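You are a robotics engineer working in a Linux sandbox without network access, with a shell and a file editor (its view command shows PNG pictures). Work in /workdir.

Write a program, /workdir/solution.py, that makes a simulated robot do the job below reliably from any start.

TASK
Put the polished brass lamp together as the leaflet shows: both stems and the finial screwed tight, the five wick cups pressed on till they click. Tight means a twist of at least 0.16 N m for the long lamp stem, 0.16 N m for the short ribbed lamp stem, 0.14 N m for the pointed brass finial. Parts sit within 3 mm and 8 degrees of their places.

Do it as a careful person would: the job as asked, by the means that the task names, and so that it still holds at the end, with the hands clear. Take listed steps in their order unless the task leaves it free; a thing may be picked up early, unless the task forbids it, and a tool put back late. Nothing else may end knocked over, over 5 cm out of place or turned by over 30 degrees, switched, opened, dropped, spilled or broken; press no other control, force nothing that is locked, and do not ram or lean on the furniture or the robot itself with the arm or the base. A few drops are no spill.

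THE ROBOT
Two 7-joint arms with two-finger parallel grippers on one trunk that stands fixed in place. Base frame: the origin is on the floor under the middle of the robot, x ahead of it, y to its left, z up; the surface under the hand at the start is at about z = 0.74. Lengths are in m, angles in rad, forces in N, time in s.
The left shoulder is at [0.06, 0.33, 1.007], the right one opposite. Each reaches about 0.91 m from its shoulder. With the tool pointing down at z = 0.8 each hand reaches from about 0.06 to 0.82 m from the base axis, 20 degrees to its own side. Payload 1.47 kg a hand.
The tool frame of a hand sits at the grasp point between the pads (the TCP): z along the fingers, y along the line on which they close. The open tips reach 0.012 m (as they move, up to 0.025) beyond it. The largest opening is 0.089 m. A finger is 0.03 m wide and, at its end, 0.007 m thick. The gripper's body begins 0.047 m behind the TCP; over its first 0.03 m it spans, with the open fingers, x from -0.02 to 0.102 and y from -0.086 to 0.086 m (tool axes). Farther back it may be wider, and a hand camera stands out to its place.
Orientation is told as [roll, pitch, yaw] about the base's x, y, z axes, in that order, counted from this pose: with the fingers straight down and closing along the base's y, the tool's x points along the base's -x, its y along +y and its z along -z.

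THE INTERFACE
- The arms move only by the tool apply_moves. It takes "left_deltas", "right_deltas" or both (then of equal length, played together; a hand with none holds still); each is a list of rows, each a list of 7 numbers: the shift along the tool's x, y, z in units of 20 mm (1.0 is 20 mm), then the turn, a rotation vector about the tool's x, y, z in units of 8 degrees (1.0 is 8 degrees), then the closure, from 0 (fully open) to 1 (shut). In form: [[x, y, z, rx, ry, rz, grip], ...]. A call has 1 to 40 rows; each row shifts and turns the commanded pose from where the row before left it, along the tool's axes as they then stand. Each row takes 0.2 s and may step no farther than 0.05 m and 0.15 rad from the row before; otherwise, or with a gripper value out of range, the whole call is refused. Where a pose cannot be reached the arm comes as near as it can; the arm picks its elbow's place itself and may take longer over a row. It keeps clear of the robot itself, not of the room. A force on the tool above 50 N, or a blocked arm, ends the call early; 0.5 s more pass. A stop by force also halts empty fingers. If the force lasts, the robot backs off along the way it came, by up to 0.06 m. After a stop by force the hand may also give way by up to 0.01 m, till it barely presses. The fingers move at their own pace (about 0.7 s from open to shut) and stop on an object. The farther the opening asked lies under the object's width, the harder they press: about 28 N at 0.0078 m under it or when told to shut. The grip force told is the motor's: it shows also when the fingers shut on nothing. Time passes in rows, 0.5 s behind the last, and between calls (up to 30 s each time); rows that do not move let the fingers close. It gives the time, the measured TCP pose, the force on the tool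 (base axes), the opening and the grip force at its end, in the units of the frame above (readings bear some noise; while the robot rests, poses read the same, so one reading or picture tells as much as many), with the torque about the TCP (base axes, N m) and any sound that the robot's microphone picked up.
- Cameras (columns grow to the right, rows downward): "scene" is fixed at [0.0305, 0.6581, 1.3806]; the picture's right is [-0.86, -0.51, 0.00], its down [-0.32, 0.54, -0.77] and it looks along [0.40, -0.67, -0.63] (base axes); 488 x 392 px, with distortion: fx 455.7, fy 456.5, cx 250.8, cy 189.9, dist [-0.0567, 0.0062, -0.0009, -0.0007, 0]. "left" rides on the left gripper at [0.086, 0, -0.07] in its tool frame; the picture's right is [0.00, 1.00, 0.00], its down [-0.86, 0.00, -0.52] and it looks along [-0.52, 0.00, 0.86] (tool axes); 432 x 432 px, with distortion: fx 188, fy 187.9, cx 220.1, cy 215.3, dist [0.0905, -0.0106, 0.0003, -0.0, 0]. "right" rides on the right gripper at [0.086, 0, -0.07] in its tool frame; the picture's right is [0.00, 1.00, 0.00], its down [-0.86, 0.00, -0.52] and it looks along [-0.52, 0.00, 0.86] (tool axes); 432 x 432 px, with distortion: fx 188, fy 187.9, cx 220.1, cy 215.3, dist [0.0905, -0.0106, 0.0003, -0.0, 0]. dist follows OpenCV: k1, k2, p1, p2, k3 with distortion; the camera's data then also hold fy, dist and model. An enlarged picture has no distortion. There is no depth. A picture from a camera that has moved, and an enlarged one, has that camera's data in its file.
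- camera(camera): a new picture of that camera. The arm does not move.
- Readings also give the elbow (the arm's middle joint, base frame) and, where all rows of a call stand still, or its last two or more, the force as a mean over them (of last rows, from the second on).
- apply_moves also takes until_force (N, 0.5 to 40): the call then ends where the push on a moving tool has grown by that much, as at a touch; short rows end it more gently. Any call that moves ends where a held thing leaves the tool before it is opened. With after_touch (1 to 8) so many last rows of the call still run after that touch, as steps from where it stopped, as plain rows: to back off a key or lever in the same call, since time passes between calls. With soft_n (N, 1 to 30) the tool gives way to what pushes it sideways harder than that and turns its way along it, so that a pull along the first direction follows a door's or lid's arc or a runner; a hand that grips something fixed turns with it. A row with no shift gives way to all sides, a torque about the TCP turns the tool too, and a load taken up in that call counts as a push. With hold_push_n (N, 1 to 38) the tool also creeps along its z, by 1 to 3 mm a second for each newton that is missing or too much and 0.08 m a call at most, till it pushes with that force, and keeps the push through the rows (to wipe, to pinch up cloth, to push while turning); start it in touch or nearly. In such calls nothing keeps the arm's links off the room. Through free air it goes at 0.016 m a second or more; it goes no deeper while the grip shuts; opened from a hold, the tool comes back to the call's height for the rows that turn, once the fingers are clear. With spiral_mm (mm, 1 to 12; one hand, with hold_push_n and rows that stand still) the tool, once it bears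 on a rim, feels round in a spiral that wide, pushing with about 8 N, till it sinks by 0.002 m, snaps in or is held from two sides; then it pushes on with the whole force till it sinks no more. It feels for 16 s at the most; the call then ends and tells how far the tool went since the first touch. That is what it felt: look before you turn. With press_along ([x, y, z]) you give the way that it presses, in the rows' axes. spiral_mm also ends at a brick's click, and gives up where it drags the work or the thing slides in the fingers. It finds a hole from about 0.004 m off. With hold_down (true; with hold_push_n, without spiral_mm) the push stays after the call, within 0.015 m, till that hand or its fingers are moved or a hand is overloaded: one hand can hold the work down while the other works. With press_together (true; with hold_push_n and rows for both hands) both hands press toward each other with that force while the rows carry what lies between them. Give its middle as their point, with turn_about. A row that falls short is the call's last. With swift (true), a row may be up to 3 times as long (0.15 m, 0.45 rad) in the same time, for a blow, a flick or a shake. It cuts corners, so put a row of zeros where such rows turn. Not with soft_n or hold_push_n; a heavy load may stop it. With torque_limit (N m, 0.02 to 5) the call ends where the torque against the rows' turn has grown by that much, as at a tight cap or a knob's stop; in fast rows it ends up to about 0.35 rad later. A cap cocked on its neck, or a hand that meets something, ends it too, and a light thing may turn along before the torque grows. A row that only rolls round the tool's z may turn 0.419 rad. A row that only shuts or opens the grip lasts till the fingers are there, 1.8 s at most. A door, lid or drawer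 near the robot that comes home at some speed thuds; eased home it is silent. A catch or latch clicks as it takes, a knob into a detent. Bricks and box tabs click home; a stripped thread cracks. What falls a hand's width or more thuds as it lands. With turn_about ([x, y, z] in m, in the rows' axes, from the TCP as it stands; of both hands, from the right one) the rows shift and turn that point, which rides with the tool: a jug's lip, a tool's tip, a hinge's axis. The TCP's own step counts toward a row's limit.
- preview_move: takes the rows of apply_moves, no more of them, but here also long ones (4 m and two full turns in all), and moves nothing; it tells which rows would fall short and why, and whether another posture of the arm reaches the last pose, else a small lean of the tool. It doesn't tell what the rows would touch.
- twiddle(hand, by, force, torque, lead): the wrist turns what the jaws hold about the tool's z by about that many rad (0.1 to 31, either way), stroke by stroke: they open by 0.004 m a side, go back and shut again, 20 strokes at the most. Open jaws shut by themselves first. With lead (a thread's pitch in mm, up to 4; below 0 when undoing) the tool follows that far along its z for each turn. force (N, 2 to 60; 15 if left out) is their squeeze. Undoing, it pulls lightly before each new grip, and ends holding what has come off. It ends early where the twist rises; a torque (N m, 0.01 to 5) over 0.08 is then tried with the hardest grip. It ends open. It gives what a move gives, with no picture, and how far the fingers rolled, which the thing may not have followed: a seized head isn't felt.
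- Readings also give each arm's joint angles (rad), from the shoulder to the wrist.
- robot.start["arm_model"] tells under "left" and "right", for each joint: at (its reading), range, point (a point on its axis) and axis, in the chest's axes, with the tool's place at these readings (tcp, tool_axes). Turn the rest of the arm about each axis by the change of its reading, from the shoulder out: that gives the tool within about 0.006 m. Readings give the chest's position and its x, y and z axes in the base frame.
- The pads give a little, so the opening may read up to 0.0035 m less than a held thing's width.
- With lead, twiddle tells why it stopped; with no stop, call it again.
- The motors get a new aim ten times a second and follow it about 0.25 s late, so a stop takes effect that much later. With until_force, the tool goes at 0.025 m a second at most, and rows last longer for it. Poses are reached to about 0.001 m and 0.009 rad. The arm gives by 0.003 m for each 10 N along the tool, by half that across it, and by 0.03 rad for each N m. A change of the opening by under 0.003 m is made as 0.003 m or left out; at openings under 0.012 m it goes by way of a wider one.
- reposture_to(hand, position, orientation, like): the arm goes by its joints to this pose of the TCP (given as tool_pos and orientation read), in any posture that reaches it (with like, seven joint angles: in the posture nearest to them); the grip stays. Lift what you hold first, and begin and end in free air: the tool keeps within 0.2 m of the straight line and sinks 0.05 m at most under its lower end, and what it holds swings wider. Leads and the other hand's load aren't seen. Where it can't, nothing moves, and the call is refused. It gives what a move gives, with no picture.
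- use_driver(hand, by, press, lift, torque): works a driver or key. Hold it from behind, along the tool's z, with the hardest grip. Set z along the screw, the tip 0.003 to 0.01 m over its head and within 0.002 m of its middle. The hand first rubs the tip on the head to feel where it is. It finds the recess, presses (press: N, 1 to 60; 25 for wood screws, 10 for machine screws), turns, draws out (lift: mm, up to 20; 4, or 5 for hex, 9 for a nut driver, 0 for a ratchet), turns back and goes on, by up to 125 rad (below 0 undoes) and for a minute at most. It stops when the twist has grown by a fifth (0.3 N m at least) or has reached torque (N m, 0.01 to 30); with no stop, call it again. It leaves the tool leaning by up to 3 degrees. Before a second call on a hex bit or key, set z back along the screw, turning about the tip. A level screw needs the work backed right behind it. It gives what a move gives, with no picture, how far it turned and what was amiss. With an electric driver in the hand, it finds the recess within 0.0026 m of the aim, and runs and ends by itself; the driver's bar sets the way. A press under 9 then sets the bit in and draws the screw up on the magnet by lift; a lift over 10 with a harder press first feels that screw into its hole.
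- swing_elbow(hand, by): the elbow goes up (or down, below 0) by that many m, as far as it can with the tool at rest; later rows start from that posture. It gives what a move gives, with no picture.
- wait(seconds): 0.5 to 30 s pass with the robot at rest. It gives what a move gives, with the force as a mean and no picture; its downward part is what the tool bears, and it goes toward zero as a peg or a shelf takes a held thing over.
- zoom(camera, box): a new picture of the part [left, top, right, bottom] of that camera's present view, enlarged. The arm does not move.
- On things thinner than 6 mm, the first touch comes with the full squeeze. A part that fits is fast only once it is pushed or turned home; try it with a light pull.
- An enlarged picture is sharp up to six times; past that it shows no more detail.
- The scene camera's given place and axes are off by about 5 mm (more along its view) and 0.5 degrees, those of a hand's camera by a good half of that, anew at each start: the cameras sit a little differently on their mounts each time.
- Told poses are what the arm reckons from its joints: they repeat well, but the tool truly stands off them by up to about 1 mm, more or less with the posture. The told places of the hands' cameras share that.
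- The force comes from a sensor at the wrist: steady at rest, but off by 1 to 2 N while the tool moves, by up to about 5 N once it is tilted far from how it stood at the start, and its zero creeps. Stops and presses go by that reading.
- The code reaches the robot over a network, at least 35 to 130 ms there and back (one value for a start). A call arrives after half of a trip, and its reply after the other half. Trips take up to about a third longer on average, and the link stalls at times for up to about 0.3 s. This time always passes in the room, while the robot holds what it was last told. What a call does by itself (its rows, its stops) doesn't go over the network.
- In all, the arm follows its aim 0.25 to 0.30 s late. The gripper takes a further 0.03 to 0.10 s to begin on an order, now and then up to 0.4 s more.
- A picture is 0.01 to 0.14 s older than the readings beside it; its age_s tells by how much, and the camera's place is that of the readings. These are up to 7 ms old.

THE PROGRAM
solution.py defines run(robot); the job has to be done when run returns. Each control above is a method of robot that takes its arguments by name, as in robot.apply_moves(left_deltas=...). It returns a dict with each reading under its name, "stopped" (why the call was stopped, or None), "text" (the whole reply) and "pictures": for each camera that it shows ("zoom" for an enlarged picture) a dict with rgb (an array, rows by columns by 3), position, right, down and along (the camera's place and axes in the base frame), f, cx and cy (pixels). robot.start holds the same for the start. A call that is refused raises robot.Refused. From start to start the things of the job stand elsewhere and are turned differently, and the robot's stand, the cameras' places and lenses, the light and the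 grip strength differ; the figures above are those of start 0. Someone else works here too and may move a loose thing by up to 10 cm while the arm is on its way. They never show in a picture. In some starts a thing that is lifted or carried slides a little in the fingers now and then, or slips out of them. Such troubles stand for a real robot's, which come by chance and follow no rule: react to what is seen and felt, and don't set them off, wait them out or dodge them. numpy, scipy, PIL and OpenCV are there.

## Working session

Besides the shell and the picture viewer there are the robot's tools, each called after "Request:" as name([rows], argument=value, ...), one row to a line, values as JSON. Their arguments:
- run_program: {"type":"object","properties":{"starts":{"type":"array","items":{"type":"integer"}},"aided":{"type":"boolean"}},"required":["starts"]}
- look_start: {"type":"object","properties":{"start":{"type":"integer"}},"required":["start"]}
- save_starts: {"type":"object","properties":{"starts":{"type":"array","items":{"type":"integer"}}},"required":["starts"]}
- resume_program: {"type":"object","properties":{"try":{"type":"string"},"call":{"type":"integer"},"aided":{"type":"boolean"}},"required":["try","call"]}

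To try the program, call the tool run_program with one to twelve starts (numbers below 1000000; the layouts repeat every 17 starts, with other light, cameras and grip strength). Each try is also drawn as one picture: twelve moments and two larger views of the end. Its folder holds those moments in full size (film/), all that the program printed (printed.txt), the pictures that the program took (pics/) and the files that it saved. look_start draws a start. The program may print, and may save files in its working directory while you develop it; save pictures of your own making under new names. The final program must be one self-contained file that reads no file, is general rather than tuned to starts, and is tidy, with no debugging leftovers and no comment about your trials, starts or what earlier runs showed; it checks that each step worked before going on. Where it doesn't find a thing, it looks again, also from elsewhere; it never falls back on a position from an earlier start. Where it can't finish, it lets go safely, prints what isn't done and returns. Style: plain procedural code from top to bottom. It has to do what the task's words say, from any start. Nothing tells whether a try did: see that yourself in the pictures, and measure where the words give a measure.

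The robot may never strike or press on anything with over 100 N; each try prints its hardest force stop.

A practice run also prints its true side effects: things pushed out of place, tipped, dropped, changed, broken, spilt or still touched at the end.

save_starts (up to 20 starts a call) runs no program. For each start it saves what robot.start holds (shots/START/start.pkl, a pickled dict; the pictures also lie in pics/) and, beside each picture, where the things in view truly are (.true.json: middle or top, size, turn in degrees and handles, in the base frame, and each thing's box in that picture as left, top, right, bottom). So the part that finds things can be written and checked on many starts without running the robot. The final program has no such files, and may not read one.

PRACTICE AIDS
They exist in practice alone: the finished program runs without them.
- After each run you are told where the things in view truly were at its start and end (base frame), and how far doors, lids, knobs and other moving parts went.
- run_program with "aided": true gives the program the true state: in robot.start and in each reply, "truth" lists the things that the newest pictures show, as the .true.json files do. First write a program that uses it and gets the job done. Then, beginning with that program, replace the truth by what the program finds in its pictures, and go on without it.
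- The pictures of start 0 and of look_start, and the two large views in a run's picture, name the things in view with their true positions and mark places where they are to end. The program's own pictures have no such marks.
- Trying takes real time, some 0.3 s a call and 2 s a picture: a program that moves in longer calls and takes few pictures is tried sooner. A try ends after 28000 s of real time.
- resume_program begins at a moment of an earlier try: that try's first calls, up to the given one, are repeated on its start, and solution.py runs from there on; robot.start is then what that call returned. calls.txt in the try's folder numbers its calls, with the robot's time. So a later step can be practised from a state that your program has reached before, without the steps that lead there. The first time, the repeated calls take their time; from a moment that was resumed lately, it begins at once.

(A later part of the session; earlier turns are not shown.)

```bash
cd /workdir/dev; cat s1_base.py s3_find.py
```

```text
"""Assemble the brass oil lamp.

The hand cameras find the parts by fitting their outlines. Parts that lie are stood up first;
then each one is taken from above and put on the lamp in the order of the leaflet.
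Lengths are in metres, but the outlines of the parts are given in millimetres.
"""
from contextlib import suppress
from itertools import islice
from types import SimpleNamespace as Record

import cv2
import numpy as np
from scipy import ndimage
from scipy.optimize import least_squares
from scipy.spatial import cKDTree

HANDS = ("left", "right")
SIDE = {"left": 1, "right": -1}
UP = np.array([0.0, 0.0, 1.0])
FINGERS_DOWN = np.diag([-1.0, 1.0, -1.0])
FIFTH = 2 * np.pi / 5

# Outlines as (height, radius).
OUTLINES = {
    "foot": [(0, 67.8), (4, 68.3), (4, 62), (9, 60), (20, 42), (31, 22), (36, 16), (40, 19.5), (46, 16), (46, 4.8),
             (92, 4.8), (94, 3.9)],
    "dish": [(0, 48), (4, 56), (10, 64.2), (10, 12), (20, 12)],
    "bead": [(0, 10.2), (2.3, 13.3), (5, 15), (10, 15.9), (15, 15.1), (17.7, 13.3), (20, 10.2)],
    "long": [(0, 15.6), (3.2, 15.6), (19.7, 8.5), (23.5, 9.2), (28.1, 14.4), (48.3, 14.6), (55.4, 8.5), (62.4, 9.2),
             (66.3, 13.6), (70, 13.9), (70, 4.9), (114, 4.9), (122, 3.9)],
    "ring": [(0, 12.8), (24, 12.8)],
    "short": [(0, 15.7), (3.5, 15.4), (14.8, 9.6), (17.5, 13.6), (37.5, 13.6), (40.3, 10.6), (44, 12.8), (44, 4.9),
              (66, 4.9), (74, 3.9)],
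    "cup": [(0, 10.9), (1.8, 10.9), (7.2, 8.2), (12.6, 14.8), (19.2, 17.5), (26, 18.1)],
    "bowl": [(0, 24), (6, 32), (13, 38.3), (13, 12), (22, 12)],
    "finial": [(0, 12), (2.2, 12), (13.2, 9), (17.2, 13.3), (30.2, 13.3), (46, 4), (56, 1.1)],
}
PEG_OUTLINE = [(1, 2), (3.3, 3.2), (10.5, 3.2), (14, 9), (16, 9), (16, 4), (22, 4), (23.3, 2.8)]
PEG_RADIUS = 0.056
ARM_RADIUS, ARM_HEIGHT = 3.2, 3.3
LIP = [(37.5, -8, 13), (37.5, 8, 13), (43, -2.5, 13), (43, 2.5, 13), (30, 0, 5)]
COUNTS = {"foot": 1, "dish": 1, "bead": 2, "long": 1, "ring": 1, "short": 1, "cup": 5, "bowl": 1, "finial": 1}
# The tilt at which a part rests when it lies on its side.
LYING_TILT = {"long": 1.6, "short": 1.6, "finial": 1.55, "cup": 1.15, "bead": 1.57}

TABLE_HEIGHT = 0.74
BOARD_THICKNESS = 0.012
MAP_CORNER = np.array([0.0, -0.7])
MAP_CELL = 0.002
MAP_SIZE = (500, 700)
LINK_RADIUS = 0.055

BACKGROUND, BRASS, SHINE, UNKNOWN = range(4)

state = Record()


class Retry(Exception):
    """Something is not as it was thought to be: look again near the place, then try anew."""

    def __init__(self, reason, place=None):
        super().__init__(reason)
        self.place = place


class Stuck(Exception):
    """The job cannot be finished."""


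# ---------------------------------------------------------------- geometry

def rot(vector):
    return cv2.Rodrigues(np.asarray(vector, float))[0]


def rotvec(matrix):
    return cv2.Rodrigues(matrix)[0].ravel()


def norm(vector):
    return float(np.linalg.norm(vector))


def heading(angle):
    return np.array([np.cos(angle), np.sin(angle), 0.0])


def wrap(angle, period=2 * np.pi):
    return (angle + period / 2) % period - period / 2


def tilt_of(thing):
    return float(np.arccos(np.clip(thing.R[2, 2], -1, 1)))


def yaw_of(thing):
    return float(np.arctan2(thing.R[1, 0], thing.R[0, 0]))


def circle(height, radius, count):
    angles = np.arange(count) * 2 * np.pi / count
    return np.stack([radius * np.cos(angles), radius * np.sin(angles), np.full(count, height)], 1) / 1000


def revolve(outline):
    """The convex pieces of a turned body, and points that cover its skin."""
    outline = np.array(outline, float)
    runs = [[outline[0]]]
    for before, here, after in zip(outline, outline[1:], [*outline[2:], None]):
        runs[-1].append(here)
        if after is not None:
            a, b = here - before, after - here
            if a[0] * b[1] - a[1] * b[0] > 0:
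                runs.append([here])
    pieces = [np.vstack([circle(z, r, int(10 * np.sqrt(r))) for z, r in run]) for run in runs]
    closed = np.vstack([[outline[0, 0], 0], outline, [outline[-1, 0], 0]])
    skin = [circle(z, r, int(4.5 * r) + 1) for a, b in zip(closed, closed[1:])
            for z, r in np.linspace(a, b, int(norm(b - a) / 1.4) + 2)[1:]]
    return pieces, np.vstack(skin)


def make_shape(pieces, skin):
    points = np.vstack(pieces)
    return Record(pieces=pieces, points=points, ends=np.cumsum([0] + [len(p) for p in pieces]), skin=skin,
                  middle=np.array([0, 0, points[:, 2].max() / 2]))


def part_shape(kind):
    pieces, skin = revolve(OUTLINES[kind])
    extras = []
    if kind == "ring":
        extras = [(revolve(PEG_OUTLINE), np.eye(3), [PEG_RADIUS, 0, 0]),
                  (revolve([(0, ARM_RADIUS), (PEG_RADIUS * 1000, ARM_RADIUS)]), rot([0, np.pi / 2, 0]),
                   [0, 0, ARM_HEIGHT / 1000])]
    if kind == "bowl":
        lip = np.array(LIP) / 1000
        extras = [(([lip], np.vstack([np.linspace(a, b, 8) for a in lip for b in lip])), np.eye(3), [0, 0, 0])]
    for k in range(5):
        turn = rot(UP * k * FIFTH)
        for (more_pieces, more_skin), R, p in extras:
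            pieces += [(piece @ R.T + p) @ turn.T for piece in more_pieces]
            skin = np.vstack([skin, (more_skin @ R.T + p) @ turn.T])
    return make_shape(pieces, skin)


SHAPES = {kind: part_shape(kind) for kind in OUTLINES}


def new_thing(kind, p, R):
    """A part with the middle of its base at p and its axis along the last column of R."""
    return Record(kind=kind, shape=state.shapes[kind], p=np.array(p, float), R=R, level=False)


def copy_of(thing, **changes):
    return Record(**{**vars(thing), **changes})


def middle_of(thing):
    return thing.p + thing.R @ thing.shape.middle


def radius_of(thing):
    return np.hypot(*thing.shape.points[:, :2].T).max()


def corners_of(thing):
    return thing.shape.points @ thing.R.T + thing.p


def to_cells(points):
    cells = np.round((np.asarray(points)[..., :2] - MAP_CORNER) / MAP_CELL).astype(int)
    return np.clip(cells[..., 0], 0, MAP_SIZE[0] - 1), np.clip(cells[..., 1], 0, MAP_SIZE[1] - 1)


def cell_points(height):
    i, j = np.indices(MAP_SIZE)
    return np.stack([MAP_CORNER[0] + i * MAP_CELL, MAP_CORNER[1] + j * MAP_CELL, np.full(MAP_SIZE, height)], -1)


def box_corners(x, y, z):
    return np.array([(a, b, c) for a in x for b in y for c in z], float)


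def tip_reach(width):
    """How far the finger tips stand beyond the TCP at this opening."""
    return float(np.interp(width, [0.032, 0.06, 0.089], [0.025, 0.021, 0.012]))


# ---------------------------------------------------------------- finding the parts

FREE = [0.008, 0.008, 0.008, 0.3, 0.3, 0.3]
LEVEL = [0.008, 0.008, 0.0002, 0.002, 0.002, 0.3]
# Where along its axis a part is thickest.
WAIST = {"long": 0.039, "short": 0.028, "finial": 0.0235, "cup": 0.02, "bead": 0.01}
THICKNESS = {"foot": 0.066, "dish": 0.062, "bowl": 0.036}
# A camera is trusted up to this many times its height away.
FLATTEST_SIGHT = 1.7


def overhead(view, image, height):
    """Lays a mask of the picture out on the map, as if all that it shows lay at this height."""
    cells = np.column_stack([[0, MAP_CELL, 0], [MAP_CELL, 0, 0], np.append(MAP_CORNER, height) - view.place])
    flat = cv2.warpPerspective(image.astype(np.uint8), view.matrix @ cells, MAP_SIZE[::-1],
                               flags=cv2.INTER_NEAREST | cv2.WARP_INVERSE_MAP)
    steep = np.zeros(MAP_SIZE, np.uint8)
    row, column = to_cells(view.place)
    cv2.circle(steep, (int(column), int(row)), int(FLATTEST_SIGHT * (view.place[2] - height) / MAP_CELL), 1, -1)
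    return flat & steep


def disc(radius):
    size = 2 * int(round(radius / MAP_CELL)) + 1
    return cv2.getStructuringElement(cv2.MORPH_ELLIPSE, (size, size))


def largest_patch(mask):
    patches = ndimage.label(mask)[0]
    return (patches == np.bincount(patches[patches > 0], minlength=2).argmax()) & (patches > 0)


def map_ground(views):
    """Maps the bare table, the felt board, and whatever else stands there, such as the leaflet."""
    top = state.table_height + BOARD_THICKNESS
    felt = sum(overhead(view, view.felt & ~view.hidden, top) for view in views)
    wood = sum(overhead(view, view.wood & ~view.hidden, state.table_height) for view in views)
    felt = largest_patch(cv2.morphologyEx(np.uint8(felt > 2 * wood), cv2.MORPH_OPEN, disc(0.004)))
    board = np.zeros(MAP_SIZE, np.uint8)
    if felt.any():
        cv2.fillConvexPoly(board, np.int32(cv2.boxPoints(cv2.minAreaRect(cv2.findNonZero(np.uint8(felt)))).round()), 1)
    brass = sum(overhead(view, (view.label == BRASS) | view.glare, state.table_height) for view in views)
    looks = sum(overhead(view, ~view.hidden, state.table_height) for view in views)
    bare = cv2.morphologyEx(np.uint8(wood > 0.3 * (looks - brass)), cv2.MORPH_OPEN, disc(0.004)) | board
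    bare = largest_patch(cv2.morphologyEx(bare, cv2.MORPH_CLOSE, disc(0.006)))
    gaps, count = ndimage.label(cv2.morphologyEx(np.uint8(~bare), cv2.MORPH_OPEN, disc(0.02)))
    other = (ndimage.mean(brass > 0.5 * looks, gaps, np.arange(count + 1)) < 0.4)[gaps] & (gaps > 0)
    other = cv2.morphologyEx(np.uint8(other), cv2.MORPH_CLOSE, disc(0.03)) > 0
    state.table = ~other
    # What is neither table, board nor brass counts as a steep bank that rises away from the robot.
    other[:to_cells([0.4, 0])[0]] = False
    behind = np.cumsum(np.cumsum(other, axis=0) > 0, axis=0) * MAP_CELL
    bank = np.where(behind > 0, np.minimum(0.004 + 1.8 * behind, 0.28), 0)
    state.table &= behind == 0
    set_ground(state.table_height + BOARD_THICKNESS * board, bank)


def set_ground(floor, bank):
    state.floor, state.bank = floor, bank
    state.ground = np.maximum(ndimage.maximum_filter(floor, 3), state.table_height + ndimage.maximum_filter(bank, 7))
    state.wide_ground = ndimage.maximum_filter(state.ground, int(2 * LINK_RADIUS / MAP_CELL))


def cover(view, things, margin=0.002):
    """The pixels that these things take up."""
    taken = np.zeros(view.label.shape, np.uint8)
    for thing in things:
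        mask, corner = draw(view, thing)[:2]
        window(taken, mask, corner)[...] |= mask
    size = 2 * int(margin * view.f / (view.place[2] - state.table_height) + 1) + 1
    return cv2.dilate(taken, np.ones((size, size), np.uint8)) > 0


def explained(thing, views):
    """The area of brass, not yet taken, that a thing accounts for, less a fine for background inside it."""
    shifts = {id(sighting.view): sighting.shift for sighting in getattr(thing, "sightings", [])}
    area = 0.0
    for view in views:
        mask, corner = draw(view, thing, shifts.get(id(view), 0.0))[:2]
        area += float((window(view.worth, mask, corner) * mask).sum()) * (project(view, thing.p)[1] / view.f) ** 2
    return area


def guesses(kind, point, views):
    """The likeliest ways in which a part of this kind could rest with a thick place of it above the point."""
    turns = np.arange(6) * FIFTH / 6 if kind in ("ring", "bowl") else [0]
    ways = [(0, [0], turns, 2)]
    if kind in ("cup", "bead"):
        ways.append((LYING_TILT[kind], [WAIST[kind]], np.arange(16) * np.pi / 8, 6 if kind == "cup" else 3))
    elif kind in WAIST:
        ways.append((LYING_TILT[kind], np.array([1, 0.6, 0.2]) * WAIST[kind], np.arange(16) * np.pi / 8, 4))
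    if kind in ("cup", "dish", "bowl", "ring"):
        ways.append((np.pi, [0], turns, 1))
    for tilt, heights, turns, count in ways:
        frames = [rot(UP * angle) @ rot([0, tilt, 0]) for angle in turns]
        things = [new_thing(kind, point - height * R[:, 2], R) for R in frames for height in heights]
        for thing in things:
            thing.p[2] += state.floor[to_cells(point)] - corners_of(thing)[:, 2].min()
        yield from sorted(things, key=lambda thing: -explained(thing, views))[:count]


def levels_near(point, reach):
    """The height of the table, of the board, or both, as they occur within reach of the point."""
    floors = state.floor[to_cells(point + circle(0, reach * 1000, 12))] - state.floor.min()
    return state.table_height + np.unique(floors)


def plausibility(thing):
    """Parts seldom lie upside down, and they neither float over the ground nor sink into it."""
    lowest, middle = corners_of(thing)[:, 2].min(), middle_of(thing)
    rests = levels_near(middle, thing.shape.middle[2] + 0.015)[0] - 0.006 < lowest < levels_near(middle, 0.006)[-1] + 0.006
    return (1 if thing.R[2, 2] > -0.7 else 0.9) * (1 if rests else 0.8)


def recognise(point, thickness, views, kinds, slack):
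    """The part that best accounts for the brass around the point, or None."""
    views = [view for view in views if in_sight(view, point)
             and norm((view.place - point)[:2]) < FLATTEST_SIGHT * (view.place - point)[2]]
    views = sorted(views, key=lambda view: norm(view.place - point))[:5]
    best = None
    for kind in kinds if views else []:
        if not 0.45 < thickness / THICKNESS.get(kind, 0.015) < 2.2:
            continue
        for guess in guesses(kind, point, views[:3]):
            thing = fit(guess, views, FREE, slack, reach=0.008)
            if thing.match < 0.4 or thing.seen < 0.04:
                continue
            thing = fit(thing, views, FREE, slack, reach=0.003)
            sunk = state.table_height - corners_of(thing)[:, 2].min() > 0.003 + 2 * slack
            thing.area = explained(thing, views) * thing.match * plausibility(thing)
            if thing.match > 0.65 and not sunk and thing.area > (best.area if best else 1e-4):
                best = thing
    return best


def settle_level(thing, views, slack):
    """Refits a part that stands flat on the board or the table as standing exactly so."""
    middle = middle_of(thing)
    near_edge = len(levels_near(middle, radius_of(thing) + 0.005)) > 1
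    best, least = copy_of(thing, level=False), (0.9 if near_edge else 0.7) * thing.seen
    levels = levels_near(middle, 0.014)
    for level in levels if tilt_of(thing) < 0.3 else []:
        if abs(level - thing.p[2]) < 0.016 / len(levels):
            guess = copy_of(thing, p=np.append(middle[:2], level), R=rot(UP * yaw_of(thing)))
            flat = fit(guess, views, LEVEL, slack, reach=0.003 + abs(level - thing.p[2]) / 2)
            if flat.seen > least:
                best, least = copy_of(flat, level=True), flat.seen
    return best


def find_things(views, known, kinds, slack):
    """Parts of these kinds in the views, beside the known ones. Places of other brass are noted as puzzles."""
    found, state.puzzles, tried = [], [], np.zeros(MAP_SIZE, np.uint8)
    height = state.table_height + 0.02
    for view in views:
        view.taken = cover(view, known)
    while True:
        votes, looks = 0, 0
        for view in views:
            brass = ((view.label == BRASS) | view.glare) & ~view.taken & ~view.hidden
            view.worth = brass.astype(np.int8) - 2 * (view.label == BACKGROUND).astype(np.int8)
            votes = votes + overhead(view, brass, height)
            looks = looks + overhead(view, ~view.hidden & ~view.taken, height)
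        unexplained = (votes > 0.6 * looks) & state.table & (tried == 0)
        thickness = cv2.distanceTransform(np.uint8(unexplained), cv2.DIST_L2, 5) * MAP_CELL
        if thickness.max() < 0.007:
            return found
        row, column = np.unravel_index(cv2.GaussianBlur(thickness, (0, 0), 1.5).argmax(), MAP_SIZE)
        point = np.append(MAP_CORNER + MAP_CELL * np.array([row, column]), height)
        thing = recognise(point, thickness.max(), views, kinds, slack)
        cv2.circle(tried, (int(column), int(row)), int(thickness.max() / MAP_CELL) + 1, 1, -1)
        if thing:
            found.append(settle_level(fit(thing, views, FREE, slack, reach=0.004), views, slack))
            for view in views:
                view.taken |= cover(view, found[-1:], 0.002 + slack)
        elif all(norm(point - other) > 0.06 for other in state.puzzles):
            state.puzzles.append(point)


def calibrate(things, views):
    """Finds how the cameras sit on their mounts, so that all views agree on where the things are."""
    index = {id(view): k for k, view in enumerate(views)}
    sightings = [(k, index[id(s.view)], s.view.axes @ (middle_of(thing) + s.shift - s.view.place))
                 for k, thing in enumerate(things) for s in thing.sightings if s.weight > 40]
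    which, where, rays = (np.array(column) for column in zip(*sightings))
    middles = np.array([middle_of(thing) for thing in things])
    flat = [k for k, thing in enumerate(things) if thing.level]
    above_table = np.array([middles[k, 2] - state.table_height for k in flat])

    def misfit(x):
        mounts, table = dict(zip(HANDS, x[:12].reshape(2, 6))), x[12]
        moved, wobble = np.split(x[13:].reshape(-1, 3), [len(things)])
        places = np.array([view.told_place + mounts[view.hand][:3] @ view.told_axes for view in views]) + wobble
        axes = np.array([rot(mounts[view.hand][3:]).T @ view.told_axes for view in views])
        seen = np.einsum("nij,nj->ni", axes[where], (middles + moved)[which] - places[where])
        off = seen[:, :2] - rays[:, :2] * seen[:, 2:] / rays[:, 2:]
        return np.concatenate([off.ravel() / 0.0003, wobble.ravel() / 0.0005, [table / 0.001],
                               x[:12] / np.tile([0.003, 0.003, 0.006] + [0.006] * 3, 2),
                               ((middles + moved)[flat, 2] - above_table - TABLE_HEIGHT - table) / 0.0004,
                               moved.ravel() / 0.02])

    x = least_squares(misfit, np.zeros(13 + 3 * len(things) + 3 * len(views)), loss="soft_l1", f_scale=2.0,
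                      x_scale=0.001).x
    state.mount, state.table_height = dict(zip(HANDS, x[:12].reshape(2, 6))), TABLE_HEIGHT + x[12]
    for view in views:
        aim_view(view)
    note('calib', len(rays), np.sqrt(np.mean(misfit(x)[:2*len(rays)]**2))*0.3, mm(x[:13]))
```

```bash
cd /workdir/dev; cat s6_work.py
```

```text
# ---------------------------------------------------------------- picking and setting down

# For a grip from above: the height of the finger tips over the part's base, and its width there.
TOP_GRIP = {"dish": (0.006, 0.024), "bead": (0.003, 0.0315), "long": (0.062, 0.028), "ring": (0.012, 0.025),
            "short": (0.017, 0.028), "cup": (0.012, 0.035), "bowl": (0.009, 0.024), "finial": (0.014, 0.027)}
WAIST_WIDTH = {"long": 0.0295, "short": 0.028, "finial": 0.027, "cup": 0.035, "bead": 0.0315}
BACK_OFF = 0.09
LAMP_ZONE = 0.165


def is_upright(thing):
    return tilt_of(thing) < (0.45 if thing.kind in ("dish", "bowl", "ring") else 0.3)


def new_grasp(side, height, width, slant=0.0, flip=1, depth=0.0, aside=0.0, cost=0.0, endwise=False):
    """The fingers close to this width at this height of the part's axis, and their tips reach depth beyond it.

    The tool is slanted from the axis towards the side, with its camera towards the part's top or, flipped,
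    away from it. Endwise, the fingers close along the axis instead of across it.
    """
    return Record(side=side, height=height, width=width, slant=slant, flip=flip, depth=depth, aside=aside, cost=cost,
                  endwise=endwise)


def grasp_pose(thing, grasp):
    axis = thing.R[:, 2]
    side = grasp.side - (grasp.side @ axis) * axis
    side /= norm(side)
    z = -axis * np.cos(grasp.slant) - side * np.sin(grasp.slant)
    x = (axis * np.sin(grasp.slant) - side * np.cos(grasp.slant)) * grasp.flip
    if grasp.endwise:
        x = np.cross(z, x)
    contact = thing.p + grasp.height * axis
    return contact - grasp.aside * x - (tip_reach(grasp.width) - grasp.depth) * z, np.column_stack([x, np.cross(z, x), z])


def top_grasps(thing):
    return [new_grasp(heading(yaw), *TOP_GRIP[thing.kind]) for yaw in np.arange(24) * np.pi / 12]


def waist_grasps(kind, side, slant, flip=1, cost=0.0):
    """Deep grips in the middle of the pads cost the least."""
    return [new_grasp(side, WAIST[kind], WAIST_WIDTH[kind], slant, flip, depth, aside,
                      cost + (0.012 - depth) * 250 + abs(aside) * 60 + (depth < 0.006))
            for depth in (0.012, 0.01, 0.0085, 0.007, 0.005, 0.0035) for aside in (0.0, 0.003, 0.006, -0.004)]


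def all_grasps(thing):
    """Every way to take a part up in order to move it."""
    kind, tilt = thing.kind, tilt_of(thing)
    around = [heading(yaw) for yaw in np.arange(16) * np.pi / 8]
    if is_upright(thing) and kind in WAIST:
        return top_grasps(thing) + [grasp for side in around for slant in (0.1, 0.25, 0.4, 0.6, 0.8)
                                    for grasp in waist_grasps(kind, side, slant)]
    if is_upright(thing):
        height, width = TOP_GRIP[kind]
        return top_grasps(thing) + [new_grasp(side, height + 0.013 * slant, width, slant, cost=3 * slant)
                                    for side in around for slant in (0.2, 0.35)]
    if kind not in WAIST:
        return []
    if tilt > 2.6:
        return [new_grasp(side, 0.001, OUTLINES[kind][0][1] / 500, np.pi - 0.6, 1, 0.004, 0.004) for side in around]
    leans = [(lean, 1) for lean in (0.6, 0.52, 0.44, 0.35, 0.26, 0.13, 0.0, -0.3, -0.6)]
    leans += [(lean, -1) for lean in (0.0, -0.3, 0.3, 0.6, 0.9)]
    grasps, length = [], OUTLINES[kind][-1][0] / 1000
    for roll in (0.0, 0.2, -0.2, 0.4, -0.4, 0.6, -0.6):
        side = rot(thing.R[:, 2] * roll) @ UP
        for lean, flip in leans:
            grasps += waist_grasps(kind, side, tilt - lean, flip, 4 * abs(roll))
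            if kind == "long":
                grasps.append(new_grasp(side, 0.088, 0.0098, tilt - lean, flip, 0.004, cost=9 + abs(roll)))
        if kind in ("short", "finial") and abs(tilt - np.pi / 2) < 0.2:
            grasps += [new_grasp(side, length / 2, length, tilt, flip, depth, cost=6 + abs(roll), endwise=True)
                       for flip in (1, -1) for depth in (0.008, 0.005)]
    return grasps


def clear_grasps(thing, grasps):
    """Those grasps for which there is room, each with its pose and opening, the best first."""
    tree, skins, clear, taken = obstacles(thing), {}, [], {}
    for grasp in sorted(grasps, key=lambda grasp: grasp.cost):
        way = (*grasp.side, grasp.slant, grasp.flip, grasp.height)
        if taken.get(way, 0) >= 3:
            continue
        grasp.pose = grasp_pose(thing, grasp)
        for spare, fine in ((0.014, 0.0), (0.008, 1.0)):
            grasp.opening = grasp.width + spare
            for width in (grasp.opening, grasp.width):
                if width not in skins:
                    skins[width] = gripper_skin(width)
            room = room_at(grasp.pose, skins[grasp.width], tree)
            for back in (0.0, 0.012, 0.025, 0.045, 0.07):
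                if room > 0.0025:
                    room = min(room, room_at(backed_off(grasp.pose, back), skins[grasp.opening], tree))
            if room > 0.0025:
                grasp.cost += fine + 300 * max(0.012 - room, 0)
                clear.append(grasp)
                taken[way] = taken.get(way, 0) + 1
                break
    return sorted(clear, key=lambda grasp: grasp.cost)


def plan_pick(hand, thing, grasp, tree):
    """The joint angles after the part is lifted, or None if the hand can't get there."""
    above = backed_off(grasp.pose, BACK_OFF)
    if not within_reach(hand, grasp.pose):
        return None
    found = route(hand, reading(hand, "joint angles"), pose_of(hand), above, gripper_skin(grasp.opening), tree)
    if found and follows(hand, found[1], line(above, grasp.pose)[1:], tree) is not None:
        return found[1]
    return None


def look_closely(hand, thing):
    """Refits a part from close by, and makes sure that nothing has been put beside it."""
    view = close_up(hand, thing, 0.045)
    spread = [0.008, 0.008, 0.0003, 0.015, 0.015, 0.04]
    again = fit(thing, [view], LEVEL if thing.level else spread, 0.0002)
    again = fit(again, [view], LEVEL if thing.level else spread, 0.0002, 0.002)
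    note('close', mm(middle_of(again) - middle_of(thing)), 'ax', norm(again.R[:, 2] - thing.R[:, 2]), 'm', again.match, again.seen, 'abs', absence(again, [view]), err(again))
    others = [other for other in state.loose if other is not thing]
    if again.match < 0.6 or again.seen < 0.025 or absence(again, [view]) > 0.12:
        state.loose = others
        raise Retry(f"the {thing.kind} is not where it was", thing.p)
    state.loose = others + [again]
    strange = (view.label == BRASS) & ~cover(view, state.loose + [state.lamp], 0.005)
    strange = overhead(view, strange, state.table_height + 0.02) & state.table
    if cv2.distanceTransform(strange, cv2.DIST_L2, 5).max() * MAP_CELL > 0.008 and not state.warned:
        state.warned = True
        raise Retry(f"something new lies beside the {thing.kind}", thing.p)
    state.warned = False
    return again


def pick(hand, thing, grasp):
    """Takes the part and lifts it. Tells whether the arm could get there."""
    note('PICK', hand, thing.kind, middle_of(thing), 't', tilt_of(thing), *([] if grasp.slant == 0 else ['s', grasp.slant, grasp.flip, 'd', grasp.depth, grasp.aside]))
    take_turn(hand)
    set_opening(hand, grasp.opening)
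    if travel(hand, [backed_off(grasp.pose, BACK_OFF)], [grasp.pose]) is None:
        return False
    pause(hand, 1)
    before, thing = middle_of(thing), look_closely(hand, thing)
    poses = [grasp_pose(thing, grasp), (grasp.pose[0] + (middle_of(thing) - before) * [1, 1, 0], grasp.pose[1])]
    skin, tree = gripper_skin(grasp.opening), obstacles(thing)
    pose = next((pose for pose in poses if room_at(pose, skin, tree, -0.001) > 0.001), None)
    if pose is None:
        raise Retry(f"there is no room for that grip on the {thing.kind}")
    near = backed_off(pose, min(max((corners_of(thing) - pose[0]) @ -pose[1][:, 2]) + 0.03, 0.045))
    touched = glide(hand, near, until_force=6)
    if not touched:
        settle(hand, near, 0.001)
        touched = glide(hand, pose, until_force=6)
    if not touched:
        settle(hand, pose)
    held = in_tool(pose_of(hand), thing)
    if (pose[0] - pose_of(hand)[0]) @ pose[1][:, 2] > 0.003:
        trouble = "met something above"
    else:
        set_opening(hand, 0)
        pause(hand, 1)
        held = in_tool(pose_of(hand), thing)
        held.p[1] -= (held.p + grasp.height * held.R[:, 2])[1]
        trouble = "missed" if abs(opening_of(hand) + 0.001 - grasp.width) > 0.004 else None
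        note('gripped', mm(opening_of(hand)), 'TOUCHED' * touched, mm((pose_of(hand)[0] - pose[0]) @ pose[1]), reading(hand, 'wrist_force'))
    state.loose = [other for other in state.loose if other is not thing]
    if not trouble:
        gripped = in_world(hand, held)
        view = close_up(hand, gripped, 0.012)
        note('absence', absence(gripped, [view]), err(gripped))
        trouble = "took a poor hold of" if absence(gripped, [view]) > 0.25 else None
    if trouble:
        set_opening(hand, grasp.opening)
        glide(hand, backed_off(pose, BACK_OFF), step=0.02)
        raise Retry(f"the fingers {trouble} the {thing.kind}", thing.p)
    held.width, held.grasp = opening_of(hand), grasp
    state.held[hand] = held
    glide(hand, backed_off(pose, 0.02), step=0.007)
    glide(hand, backed_off(pose, BACK_OFF), step=0.02)
    return True


def look_at_load(hand):
    """Measures how the part now sits between the fingers; a tilt is only believed if it is plain to see."""
    held, pose = state.held[hand], pose_of(hand)
    view = close_up(hand, in_world(hand, held), 0.014)
    spin = 0.05 if held.kind in ("ring", "bowl") else 0.003
    fits = []
    for slid, spread in ((0.0, [0.0004, 0.0003, 0.002, 0.003, 0.004 + 0.02 * held.grasp.slant, spin]),
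                         (0.004, [0.004, 0.0005, 0.004, 0.01, 0.2, spin])):
        guess = in_world(hand, held)
        guess.p = guess.p - slid * UP
        fits.append(fit(guess, [view], spread, 0.0004, 0.004, pose[1]))
        again = fits[-1]
        note('load', mm(in_tool(pose, again).p - held.p), 'ax', in_tool(pose, again).R[:2, 2] - held.R[:2, 2], 'm', again.match, again.seen, 'abs', absence(again, [view]), err(again), 'was', err(in_world(hand, held)))
    firm, loose = fits
    best = loose if firm.match < 0.6 and loose.match > 0.75 and loose.seen > 1.4 * firm.seen else firm
    if best.match > 0.6 and best.seen > 0.025:
        state.held[hand] = in_tool(pose, copy_of(best, sightings=[]))
    return state.held[hand]


def pose_for(held, p, R):
    """The tool pose that brings a held part to this pose."""
    frame = R @ held.R.T
    return p - frame @ held.p, frame


def resting_frame(held, yaw, tilt=0.0):
    """The part's frame when it stands upright, or lies at this tilt, and the tool is turned to this yaw."""
    R = tool_frame(yaw) @ held.R
    normal = np.cross(UP, R[:, 2])
    return rot(normal / max(norm(normal), 1e-9) * (tilt - np.arctan2(norm(normal), R[2, 2]))) @ R


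def reaches_lamp(hand, kind):
    top = state.lamp.p + UP * (SEATS[kind] + TOP_GRIP[kind][0] + 0.05)
    return within_reach(hand, (top, FINGERS_DOWN))


def free_spots(thing, upright, takers=HANDS):
    """Flat places clear of the lamp, the edges and other parts, from which the thing can be taken to the lamp."""
    radius = radius_of(thing) if upright else thing.shape.middle[2]
    size = int(2 * (radius + 0.01) / MAP_CELL)
    flat = ndimage.maximum_filter(state.floor, size) == ndimage.minimum_filter(state.floor, size)
    inside = ndimage.distance_transform_edt(np.pad(state.table, 1))[1:-1, 1:-1] * MAP_CELL
    spots = cell_points(0.0)
    spots[..., 2] = state.floor
    chosen = (flat & (inside > radius + 0.045) & (ndimage.maximum_filter(state.bank, 90) == 0))[::12, ::12]
    spots = spots[::12, ::12][chosen]
    gap = obstacles(thing).query(spots + 0.012 * UP)[0] - radius
    hands = [hand for hand in takers if reaches_lamp(hand, thing.kind)] or HANDS
    costs = []
    for spot, room in zip(spots, gap):
        far = norm((spot - state.lamp.p)[:2])
        easy = any(SIDE[hand] * spot[1] > -0.12 and within_reach(hand, (spot + 0.24 * UP, FINGERS_DOWN))
                   and within_reach(hand, (spot * [0.9, 1, 1] + 0.03 * UP, FINGERS_DOWN)) for hand in hands)
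        if room > 0.035 and far > LAMP_ZONE + 0.015 + max(radius - 0.02, 0) and spot[0] > 0.24 and easy:
            costs.append((norm(spot - thing.p) + 0.7 * far + 3 * max(0.06 - room, 0), tuple(spot)))
    return [np.array(spot) for _, spot in sorted(costs)]


def resting_pose(held, spot, R):
    corners = held.shape.points @ R.T
    middle = R @ held.shape.middle
    return pose_for(held, spot - middle * [1, 1, 0] - corners[:, 2].min() * UP, R)


def can_be_stood_up(thing, tree):
    grasp = new_grasp(UP, WAIST[thing.kind], WAIST_WIDTH[thing.kind], tilt_of(thing) - 0.5, 1, 0.006, 0.003)
    poses = [backed_off(grasp_pose(thing, grasp), back) for back in (0, 0.045, BACK_OFF)]
    skin = gripper_skin(grasp.width + 0.03)
    return (any(all(within_reach(hand, pose) for pose in poses) for hand in HANDS)
            and all(room_at(pose, skin, tree) > 0.012 for pose in poses))


def placed_at(held, pose):
    return copy_of(held, p=pose[0] + pose[1] @ held.p, R=pose[1] @ held.R)


def plan_set_down(hand, joints, start, held, tilt, spots, without=None):
    """Yields ways in which the hand can set the part down on one of the spots and get away again."""
    loaded, opened, tries = gripper_skin(held.width, held), gripper_skin(held.width + 0.013), 0
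    shoulder, tree = state.arms[hand].points[0], obstacles(without)
    frames = [resting_frame(held, yaw, tilt) for yaw in np.arange(16) * np.pi / 8]
    for spot in [spot for spot in spots if SIDE[hand] * spot[1] > -0.14][:70]:
        outward = (spot - shoulder) / norm(spot - shoulder)
        poses = sorted((resting_pose(held, spot, R) for R in frames),
                       key=lambda pose: 0.1 * norm(rotvec(pose[1].T @ start[1])) + abs(pose[1][:, 2] @ outward - 0.6))
        poses = (pose for pose in poses if within_reach(hand, pose)
                 and all(room_at(backed_off(pose, back), opened, tree, 0.0005, 0.01) >= 0.01 for back in (0, 0.035, 0.07))
                 and (not tilt or can_be_stood_up(placed_at(held, pose), tree)))
        for pose in islice(poses, 5):
            tries += 1
            if tries > 30:
                return
            above, away = raised(pose, 0.035), backed_off(pose, 0.07)
            found = route(hand, joints, start, above, loaded, tree, low=True)
            after = follows(hand, found[1], line(above, pose)[1:] + line(pose, away)[1:], tree) if found else None
            if after is not None and way_out(hand, after, away, opened, obstacles(without, [placed_at(held, pose)])):
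                yield Record(spot=spot, legs=found[0], pose=pose)


def set_down(hand, tilt, spots):
    """Stands the part in the hand on one of the spots, or lays it there at this tilt. Tells whether one was found."""
    held = look_at_load(hand)
    plans = plan_set_down(hand, reading(hand, "joint angles"), pose_of(hand), held, tilt, spots)
    plan = next((plan for plan in plans
                 if previewed(hand, preview_poses(hand, plan.legs, [plan.pose, backed_off(plan.pose, 0.07)]))), None)
    if plan is None:
        return False
    note('SET DOWN', plan.spot, split_frame(plan.pose[1]), tilt)
    go(hand, plan.legs)
    pause(hand, 1)
    held = look_at_load(hand)
    pose = resting_pose(held, plan.spot, resting_frame(held, split_frame(plan.pose[1])[0], tilt))
    settle(hand, raised(pose, 0.012), 0.002)
    touched = glide(hand, raised(pose, -0.012), until_force=3)
    note('down', touched, mm(pose_of(hand)[0] - pose[0]))
    thing = in_world(hand, held)
    if not tilt:
        thing = copy_of(new_thing(held.kind, np.append(thing.p[:2], plan.spot[2]), rot(UP * yaw_of(thing))), level=True)
    state.loose.append(thing)
    let_go(hand, 0.07)
    if tilt:
        search(middle_of(thing))
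    return True


def let_go(hand, back, width=None):
    state.held[hand] = None
    set_opening(hand, (width or opening_of(hand)) + 0.013)
    pose = pose_of(hand)
    glide(hand, backed_off(pose, min(back, 0.022)), step=0.01)
    if back > 0.025:
        glide(hand, backed_off(pose, back))


def hands_for(thing):
    return sorted(HANDS, key=lambda hand: -SIDE[hand] * thing.p[1] + 0.05 * state.parked[hand])


def shift(thing, takers=HANDS):
    """Moves a part to a free spot and stands it up there, or, failing that, lays it down there for a better grip."""
    tree = obstacles()
    grasps = clear_grasps(thing, all_grasps(thing))
    for tilt in (0.0, min(tilt_of(thing), 1.6))[:2 - is_upright(thing)]:
        spots = free_spots(thing, not tilt, takers)
        suited = [grasp for grasp in grasps if tilt or (grasp.flip > 0 and grasp.slant < 1.35)]
        suited.sort(key=lambda grasp: grasp.cost + (abs(grasp.slant - tilt) if tilt else 2 * grasp.slant))
        failures = []
        for grasp, hand in [(grasp, hand) for grasp in suited for hand in hands_for(thing) if spots]:
            held = copy_of(in_tool(grasp.pose, thing), width=grasp.width)
            way = (hand, *grasp.side, round(grasp.slant, 1), grasp.flip, grasp.height)
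            if (way in failures or not within_reach(hand, backed_off(grasp.pose, BACK_OFF))
                    or lowest_point(held, resting_frame(held, 0.0, tilt)) < 0.0005):
                continue
            joints = plan_pick(hand, thing, grasp, tree)
            start = backed_off(grasp.pose, BACK_OFF)
            if (joints is not None and next(plan_set_down(hand, joints, start, held, tilt, spots, thing), None)
                    and pick(hand, thing, grasp)):
                if not set_down(hand, tilt, spots):
                    raise Retry(f"no place was found for the {thing.kind}")
                return True
            failures.append(way)
    return False


def lowest_point(held, R):
    """How far the gripper stays above the surface on which the held part stands in this frame."""
    p, frame = resting_pose(held, np.zeros(3), R)
    skin = gripper_skin(held.width)
    return (skin.points @ frame[2] - skin.padding).min() + p[2]
```

```bash
cd /workdir/dev; cat s4_move.py
```

```text
# ---------------------------------------------------------------- planning moves

FULL_OPENING = 0.089
TURNING_LIMIT = 2.75
# Within these joint angles the arm stays free to move on.
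COMFORT = np.array([2.6, 3.2, 2.6, 3.2, 2.6, 3.2, 3.2])
PARK_JOINTS = [-0.56, -0.55, 0.0, 2.25, 0.0, 1.45, -0.56]


def tool_frame(yaw, lean=0.0):
    """Fingers down with the camera looking towards yaw; a positive lean raises the camera's side."""
    return rot(UP * yaw) @ FINGERS_DOWN @ rot([0, lean, 0])


def split_frame(R):
    """The yaw of a tool frame, and its lean as a rotation vector in the tool's axes."""
    axis = np.cross(-R[2], UP)
    lean = axis / max(norm(axis), 1e-9) * np.arctan2(norm(axis), -R[2, 2])
    level = R @ rot(-lean) @ FINGERS_DOWN.T
    return float(np.arctan2(level[1, 0], level[0, 0])), lean


def line(start, goal, swing=0.0, step=0.04, turn=0.13):
    """Poses from start to goal. Of the ways round, the yaw takes the one that is nearest to the swing."""
    (yaw, lean), (last_yaw, last_lean) = split_frame(start[1]), split_frame(goal[1])
    swing += wrap(last_yaw - yaw - swing)
    count = int(max(norm(goal[0] - start[0]) / step, np.hypot(swing, norm(last_lean - lean)) / turn)) + 1
    return [(start[0] + s * (goal[0] - start[0]),
             rot(UP * (yaw + s * swing)) @ FINGERS_DOWN @ rot(lean + s * (last_lean - lean)))
            for s in np.linspace(0, 1, count + 1)]


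def backed_off(pose, distance):
    return pose[0] - distance * pose[1][:, 2], pose[1]


def raised(pose, height):
    return pose[0] + height * UP, pose[1]


def read_arm(hand):
    model, start = state.robot.start["arm_model"][hand], state.robot.start
    chest, chest_axes = np.array(start["chest position"]), np.array(start["chest axes"])
    axes = np.array(model["axis"]) @ chest_axes
    return Record(at=np.array(model["at"]), range=np.array(model["range"]), tcp=chest + model["tcp"] @ chest_axes,
                  points=chest + model["point"] @ chest_axes, axes=axes / np.linalg.norm(axes, axis=1)[:, None],
                  tool=(model["tool_axes"] @ chest_axes).T)


def posture(hand, joints):
    """The pose of the tool, and a point and the axis of each joint."""
    arm = state.arms[hand]
    R, shift, points, axes = np.eye(3), np.zeros(3), np.empty((7, 3)), np.empty((7, 3))
    for k, change in enumerate(joints - arm.at):
        points[k], axes[k] = R @ arm.points[k] + shift, R @ arm.axes[k]
        R = R @ rot(arm.axes[k] * change)
        shift = points[k] - R @ arm.points[k]
    return R @ arm.tcp + shift, R @ arm.tool, points, axes


def links_of(points):
    """Points along the forearm and the wrist."""
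    return np.vstack([np.linspace(points[3], points[5], 7), (points[5] + points[6]) / 2, points[6]])


def parked_links(hand):
    tcp, _, points, _ = posture(hand, np.array(PARK_JOINTS))
    corners = [np.append(points[0, :2], TABLE_HEIGHT), points[0], points[3], points[5], tcp]
    return cKDTree(np.vstack([np.linspace(a, b, 12) for a, b in zip(corners, corners[1:])]))


def track(hand, joints, pose):
    """The joint angles with which the arm follows to a nearby pose, and points on its links; or None."""
    limits = np.clip(state.arms[hand].range, -COMFORT[:, None], COMFORT[:, None])
    before = joints
    for _ in range(6):
        p, R, points, axes = posture(hand, joints)
        error = np.concatenate([pose[0] - p, rotvec(pose[1] @ R.T)])
        if norm(error) < 0.001:
            outside = np.maximum(limits[:, 0] + 0.06 - joints, joints - limits[:, 1] + 0.06)
            if ((outside > 0) & (abs(joints - limits.mean(1)) > abs(before - limits.mean(1)) + 0.02)).any():
                return None
            smooth = abs(joints - before).max() < 0.7 and norm(points[5] - points[0]) < 0.641
            return (joints, links_of(points)) if smooth else None
        jacobian = np.vstack([np.cross(axes, p - points).T, axes.T])
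        joints = joints + jacobian.T @ np.linalg.solve(jacobian @ jacobian.T + 1e-6 * np.eye(6), error)
    return None


def box_skin(x, y, z, spacing):
    grid = np.meshgrid(*[np.linspace(*ends, int(abs(ends[1] - ends[0]) / spacing) + 2) for ends in (x, y, z)])
    outer = np.ones(grid[0].shape, bool)
    outer[1:-1, 1:-1, 1:-1] = False
    return np.stack(grid, -1)[outer]


def gripper_skin(width, held=None):
    """Points on the gripper and on what it holds, in the tool's axes, and the room that each needs."""
    tip, half = tip_reach(width), width / 2
    finger = np.vstack([box_skin((-0.015, 0.015), (half, half + 0.007), (tip - 0.009, tip), 0.0035),
                        box_skin((-0.015, 0.015), (half, half + 0.013), (tip - 0.048, tip - 0.009), 0.006)])
    knuckle = np.linspace([0, half + 0.016, tip - 0.046], [0, 0.059 + 0.3 * width, -0.044], 6)
    knuckle = np.vstack([knuckle + [x, 0, 0] for x in (-0.013, 0, 0.013)])
    body = box_skin((-0.019, 0.019), (-0.05, 0.05), (-0.15, -0.048), 0.011)
    body[:, 0] *= np.interp(body[:, 2], [-0.15, -0.048], [2, 1])
    body = np.vstack([body, knuckle, knuckle * [1, -1, 1],
                      box_skin((0.073, 0.104), (-0.014, 0.014), (-0.096, -0.058), 0.009),
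                      np.linspace([0.075, 0, -0.085], [0.035, 0, -0.115], 6),
                      box_skin((-0.058, -0.034), (-0.02, 0.02), (-0.125, -0.085), 0.012)])
    near = np.vstack([finger, finger * [1, -1, 1]])
    if held:
        near = np.vstack([near, held.shape.skin[::len(held.shape.skin) // 400 + 1] @ held.R.T + held.p])
    return Record(points=np.vstack([near, body]), padding=np.repeat([0, 0.004], [len(near), len(body)]))


def obstacles(without=None, more=()):
    things = [thing for thing in [*state.loose, state.lamp, *more] if thing and thing is not without]
    return cKDTree(np.vstack([np.zeros((1, 3))] + [thing.shape.skin @ thing.R.T + thing.p for thing in things]))


def room_at(pose, skin, tree, lift=0.0005, most=0.02):
    """How far the gripper stays from the parts; below zero if it isn't at least lift above the ground."""
    points = skin.points @ pose[1].T + pose[0]
    if (points[:, 2] - skin.padding - state.ground[to_cells(points)]).min() < lift:
        return -1.0
    near = ((points > tree.mins - 0.025) & (points < tree.maxes + 0.025)).all(1)
    return (tree.query(points[near], distance_upper_bound=most + 0.004)[0] - skin.padding[near]).min(initial=most)


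def follows(hand, joints, poses, tree, skin=None, room=0.0):
    """The joint angles after these poses; None if the arm can't follow or comes too near something."""
    other_arm = state.arms[HANDS[hand == "left"]].parked
    apart = min(0.205, other_arm.query(links_of(posture(hand, joints)[2]))[0].min() - 0.004)
    for pose in poses:
        result = track(hand, joints, pose)
        if result is None:
            return None
        joints, links = result
        if other_arm.query(links)[0].min() < apart:
            return None
        if (links[:, 2] - LINK_RADIUS < state.wide_ground[to_cells(links)]).any():
            return None
        if np.isfinite(tree.query(links, distance_upper_bound=LINK_RADIUS + 0.008)[0]).any():
            return None
        if skin and room_at(pose, skin, tree, room, room) < room:
            return None
    return joints


def ways(start, goal, low):
    """Lists of places to pass between two poses, the simplest first. A load is kept low where it can be."""
    (a, _), (b, _) = start, goal
    centre = state.lamp.p if state.lamp else b
    for height in (0.0, 0.04, 0.09):
        if low and b[2] > a[2] + height + 0.05 and norm((a - centre)[:2]) > 0.17:
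            away = (a - centre) * [1, 1, 0]
            stage = centre * [1, 1, 0] + 0.16 * away / norm(away)
            yield [a + height * UP, stage + (a[2] + height) * UP, stage + b[2] * UP]
    top = max(a[2], b[2])
    for height in (top, top + 0.04, top - 0.06, top + 0.09, top - 0.12, top + 0.15, top - 0.17, top + 0.22):
        if min(a[2], b[2]) < height < 1.14 or height == top:
            yield [np.append(a[:2], height), np.append(b[:2], height)]
    detours = [np.append(centre[:2], top) + 0.19 * heading(angle) for angle in np.arange(8) * np.pi / 4]
    for via in sorted(detours, key=lambda via: norm(via - a) + norm(via - b))[:4]:
        yield [np.append(a[:2], top), via, np.append(b[:2], top)]


def route(hand, joints, start, goal, skin, tree, low=False):
    """Legs (pose, swing) that take the hand clear of everything to the goal, and the joint angles there."""
    room = min(0.018, room_at(start, skin, tree, -1) - 0.002, room_at(goal, skin, tree, 0.005) - 0.002)
    if room_at(goal, skin, tree, 0.005) < 0.005 or not within_reach(hand, goal):
        return None
    shoulder = state.arms[hand].points[0]
    bearing = [np.arctan2(*(pose[0] - 0.25 * pose[1][:, 2] - shoulder)[1::-1]) for pose in (start, goal)]
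    yaws = [split_frame(pose[1])[0] for pose in (start, goal)]
    winding = SIDE[hand] * (joints[6] + joints[4] * np.cos(joints[5])) - wrap(bearing[1] - bearing[0])
    # The hand either changes its lean on the way across, or crosses with its fingers straight down.
    turns = [(start[1], goal[1])]
    if max(start[1][2, 2], goal[1][2, 2]) > -0.9:
        turns.append((tool_frame(yaws[0]), tool_frame(yaws[1])))
    swings = wrap(yaws[1] - yaws[0]) + 2 * np.pi * np.array([-1, 0, 1])
    for swing in sorted(swings[abs(winding + swings) < 4.2], key=lambda swing: abs(winding + swing)):
        for places in ways(start, goal, low):
            for before, after in turns:
                turn_at = 1 if len(places) < 3 or norm(places[1] - places[0]) > 0.05 else 2
                legs = [((place, before if k < turn_at else after), swing * (k == turn_at))
                        for k, place in enumerate(places)] + [(goal, 0.0)]
                now, here = joints, start
                for pose, part in legs:
                    now = follows(hand, now, line(here, pose, part, 0.025, 0.2)[1:], tree, skin, max(room, 0.002))
                    here = pose
                    if now is None:
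                        break
                else:
                    return legs, now
    return None


def within_reach(hand, pose):
    """A quick test that the wrist is neither too far from the shoulder nor too near it."""
    wrist = pose[0] - 0.247 * pose[1][:, 2] - state.arms[hand].points[0]
    along = wrist @ pose[1][:, 2]
    return 0.19 < np.hypot(along, norm(wrist - along * pose[1][:, 2]) - 0.076) < 0.639


# ---------------------------------------------------------------- moving

def call(name, **arguments):
    reply = getattr(state.robot, name)(**arguments)
    state.reading.update(reply)
    state.sounds += str(reply.get("heard", ""))
    return reply


def reading(hand, name):
    return np.array(state.reading[f"{hand}_{name}"])


def pose_of(hand):
    roll, pitch, yaw = reading(hand, "orientation")
    return reading(hand, "tool_pos"), rot([0, 0, yaw]) @ rot([0, pitch, 0]) @ rot([roll, 0, 0]) @ FINGERS_DOWN


def winding_of(hand):
    """The angle of the last joint, counted so that it falls while the hand turns clockwise."""
    return SIDE[hand] * float(reading(hand, "joint angles")[6])


def opening_of(hand):
    return float(reading(hand, "grip_width"))


def rows_along(hand, poses):
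    return [[*map(float, R.T @ (q - p) / 0.02), *map(float, rotvec(R.T @ S) / np.radians(8)), state.closure[hand]]
            for (p, R), (q, S) in zip(poses, poses[1:])]


def drive(hand, rows, **options):
    """Plays the rows. Tells whether the call was stopped; raises Retry if the load is lost on the way."""
    for first in range(0, len(rows), 40):
        reply = call("apply_moves", **{hand + "_deltas": rows[first:first + 40]}, **options)
        held = state.held[hand]
        if held and (opening_of(hand) < 0.6 * held.width or "left the tool" in (reply["stopped"] or "")):
            state.held[hand] = None
            set_opening(hand, held.width + 0.013)
            raise Retry(f"the {held.kind} slipped out of the fingers", pose_of(hand)[0])
        if reply["stopped"]:
            return True
    return False


def glide(hand, goal, swing=0.0, step=0.04, **options):
    return drive(hand, rows_along(hand, line(pose_of(hand), goal, swing, step)), **options)


def pause(hand, rows=2, **options):
    return drive(hand, [[0, 0, 0, 0, 0, 0, state.closure[hand]]] * rows, **options)


def settle(hand, goal, within=0.0005):
    """Corrects the pose until it reads as asked; by less than the error, as the joints stick and then jump."""
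    for _ in range(3):
        p, R = pose_of(hand)
        askew = norm(rotvec(R.T @ goal[1])) > 0.012
        if norm(p - goal[0]) < within and not askew:
            return
        glide(hand, (p + 0.7 * (goal[0] - p), goal[1] if askew else R))


def force_on(hand):
    return reading(hand, "wrist_force")


def bear(hand, idle, force, travel, until=lambda: False):
    """Creeps until the hand pushes straight down with this force, or pulls up if it is below zero.

    idle is the reading of the force without touch. Tells whether the force was met within the travel.
    """
    start = pose_of(hand)[0][2]
    for _ in range(30):
        p, R = pose_of(hand)
        excess = force_on(hand) - idle - force * UP
        if excess[2] * np.sign(force) > -0.5 or until():
            return True
        if abs(p[2] - start) > travel:
            return False
        step = np.clip(excess[2] * 0.0003 - 0.0003 * np.sign(force), -0.002, 0.002)
        aside = np.clip(excess[:2] * 0.00012, -0.0006, 0.0006)
        drive(hand, rows_along(hand, [(p, R)] + [(p + np.append(aside, step), R)] * 2))
    return False


def set_opening(hand, width):
    state.closure[hand] = float(np.clip(1 - width / FULL_OPENING, 0, 1))
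    pause(hand, 1)


def previewed(hand, poses):
    """Asks the robot whether it could follow; it also knows where its own body is."""
    rows = rows_along(hand, poses)
    try:
        reply = state.robot.preview_move(**{hand + "_deltas": rows})
    except state.robot.Refused:
        return True
    note('preview', [(k, str(v)[:200]) for k, v in reply.items() if 'short' in k]) if any('fall short' in k for k in reply) else 0
    return not any("fall short" in key for key in reply)


def preview_poses(hand, legs, then=()):
    poses = [pose_of(hand)]
    for pose, swing in [*legs, *((pose, 0.0) for pose in then)]:
        poses += line(poses[-1], pose, swing, 0.15, 0.6)[1:]
    return poses


def go(hand, legs):
    state.parked[hand] = False
    for pose, swing in legs:
        p, R = pose_of(hand)
        if abs(swing) > 1 or norm(p - pose[0]) > 0.003 or norm(rotvec(R.T @ pose[1])) > 0.02:
            if glide(hand, pose, swing, 0.03 if state.held[hand] else 0.04):
                raise Retry("the arm met something on its way", pose_of(hand)[0])
    if norm(pose_of(hand)[0] - legs[-1][0][0]) > 0.015:
        raise Retry("the arm fell short")


def route_from_here(hand, goal, tree=None):
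    skin = gripper_skin(opening_of(hand), state.held[hand])
    return route(hand, reading(hand, "joint angles"), pose_of(hand), goal, skin, tree or obstacles(),
                 low=state.held[hand] is not None)


def travel(hand, goals, then=()):
    """Goes to the first of the goals that can be reached, and from it the further poses; tells which, or None."""
    tree = obstacles()
    for k, goal in enumerate(goals):
        found = route_from_here(hand, goal, tree)
        if found and previewed(hand, preview_poses(hand, found[0], then)):
            go(hand, found[0])
            return k
    return None


def park_pose(hand, yaw=np.pi):
    return np.array([0.33, SIDE[hand] * 0.5, 1.07]), tool_frame(yaw)


def way_out(hand, joints, start, skin, tree):
    yaw = split_frame(start[1])[0]
    return any(route(hand, joints, start, park_pose(hand, yaw), skin, tree) for yaw in (np.pi, yaw))


def sidestep(hand):
    """Makes a short, straight move out of a tight corner. Tells whether there was one to make."""
    start, joints = pose_of(hand), reading(hand, "joint angles")
    skin, tree = gripper_skin(opening_of(hand), state.held[hand]), obstacles()
    room = min(0.01, room_at(start, skin, tree, -1) - 0.002)
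    for step in ((0, 9, 4), (6, 6, 6), (0, 9, 0), (9, 0, 6), (0, 0, 8), (-6, 0, 6), (0, -8, 4), (-6, 6, 0)):
        poses = line(start, (start[0] + np.array(step) * [0.01, SIDE[hand] * 0.01, 0.01], start[1]), step=0.02)
        if follows(hand, joints, poses[1:], tree, skin, max(room, 0.002)) is not None and previewed(hand, poses):
            go(hand, [(poses[-1], 0.0)])
            return True
    return False


def park(hand, sidesteps=3):
    """Takes the hand up and out to its own side, and there puts the arm into its freest posture."""
    if state.parked[hand]:
        return
    p, R = pose_of(hand)
    yaw = split_frame(R)[0]
    goals = [park_pose(hand, yaw) for yaw in (np.pi, yaw, yaw + 1, yaw - 1)]
    goals += [(np.append(p[:2] + [0, SIDE[hand] * aside], 1.13), R) for aside in (0.2, 0.1, 0)]
    reached = travel(hand, goals)
    if reached is None:
        if sidesteps and sidestep(hand):
            return park(hand, sidesteps - 1)
        raise Retry(f"the {hand} hand found no way out")
    if reached > 0 or drifted(hand, 0.3):
        try:
            call("reposture_to", hand=hand, position=park_pose(hand)[0].tolist(), orientation=[0, 0, np.pi],
                 like=PARK_JOINTS)
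        except state.robot.Refused:
            if reached > 3:
                raise Retry(f"the {hand} hand found no way out")
        note('reposture', hand, reached, reading(hand, 'joint angles'))
    state.parked[hand] = True


def drifted(hand, limit):
    """Whether the upper arm has turned about itself, as it does little by little on long ways."""
    return abs(reading(hand, "joint angles")[2]) > limit


def take_turn(hand):
    park(HANDS[hand == "left"])


def freshen():
    for hand in HANDS:
        if drifted(hand, 0.8) and not state.held[hand]:
            park(hand)
```

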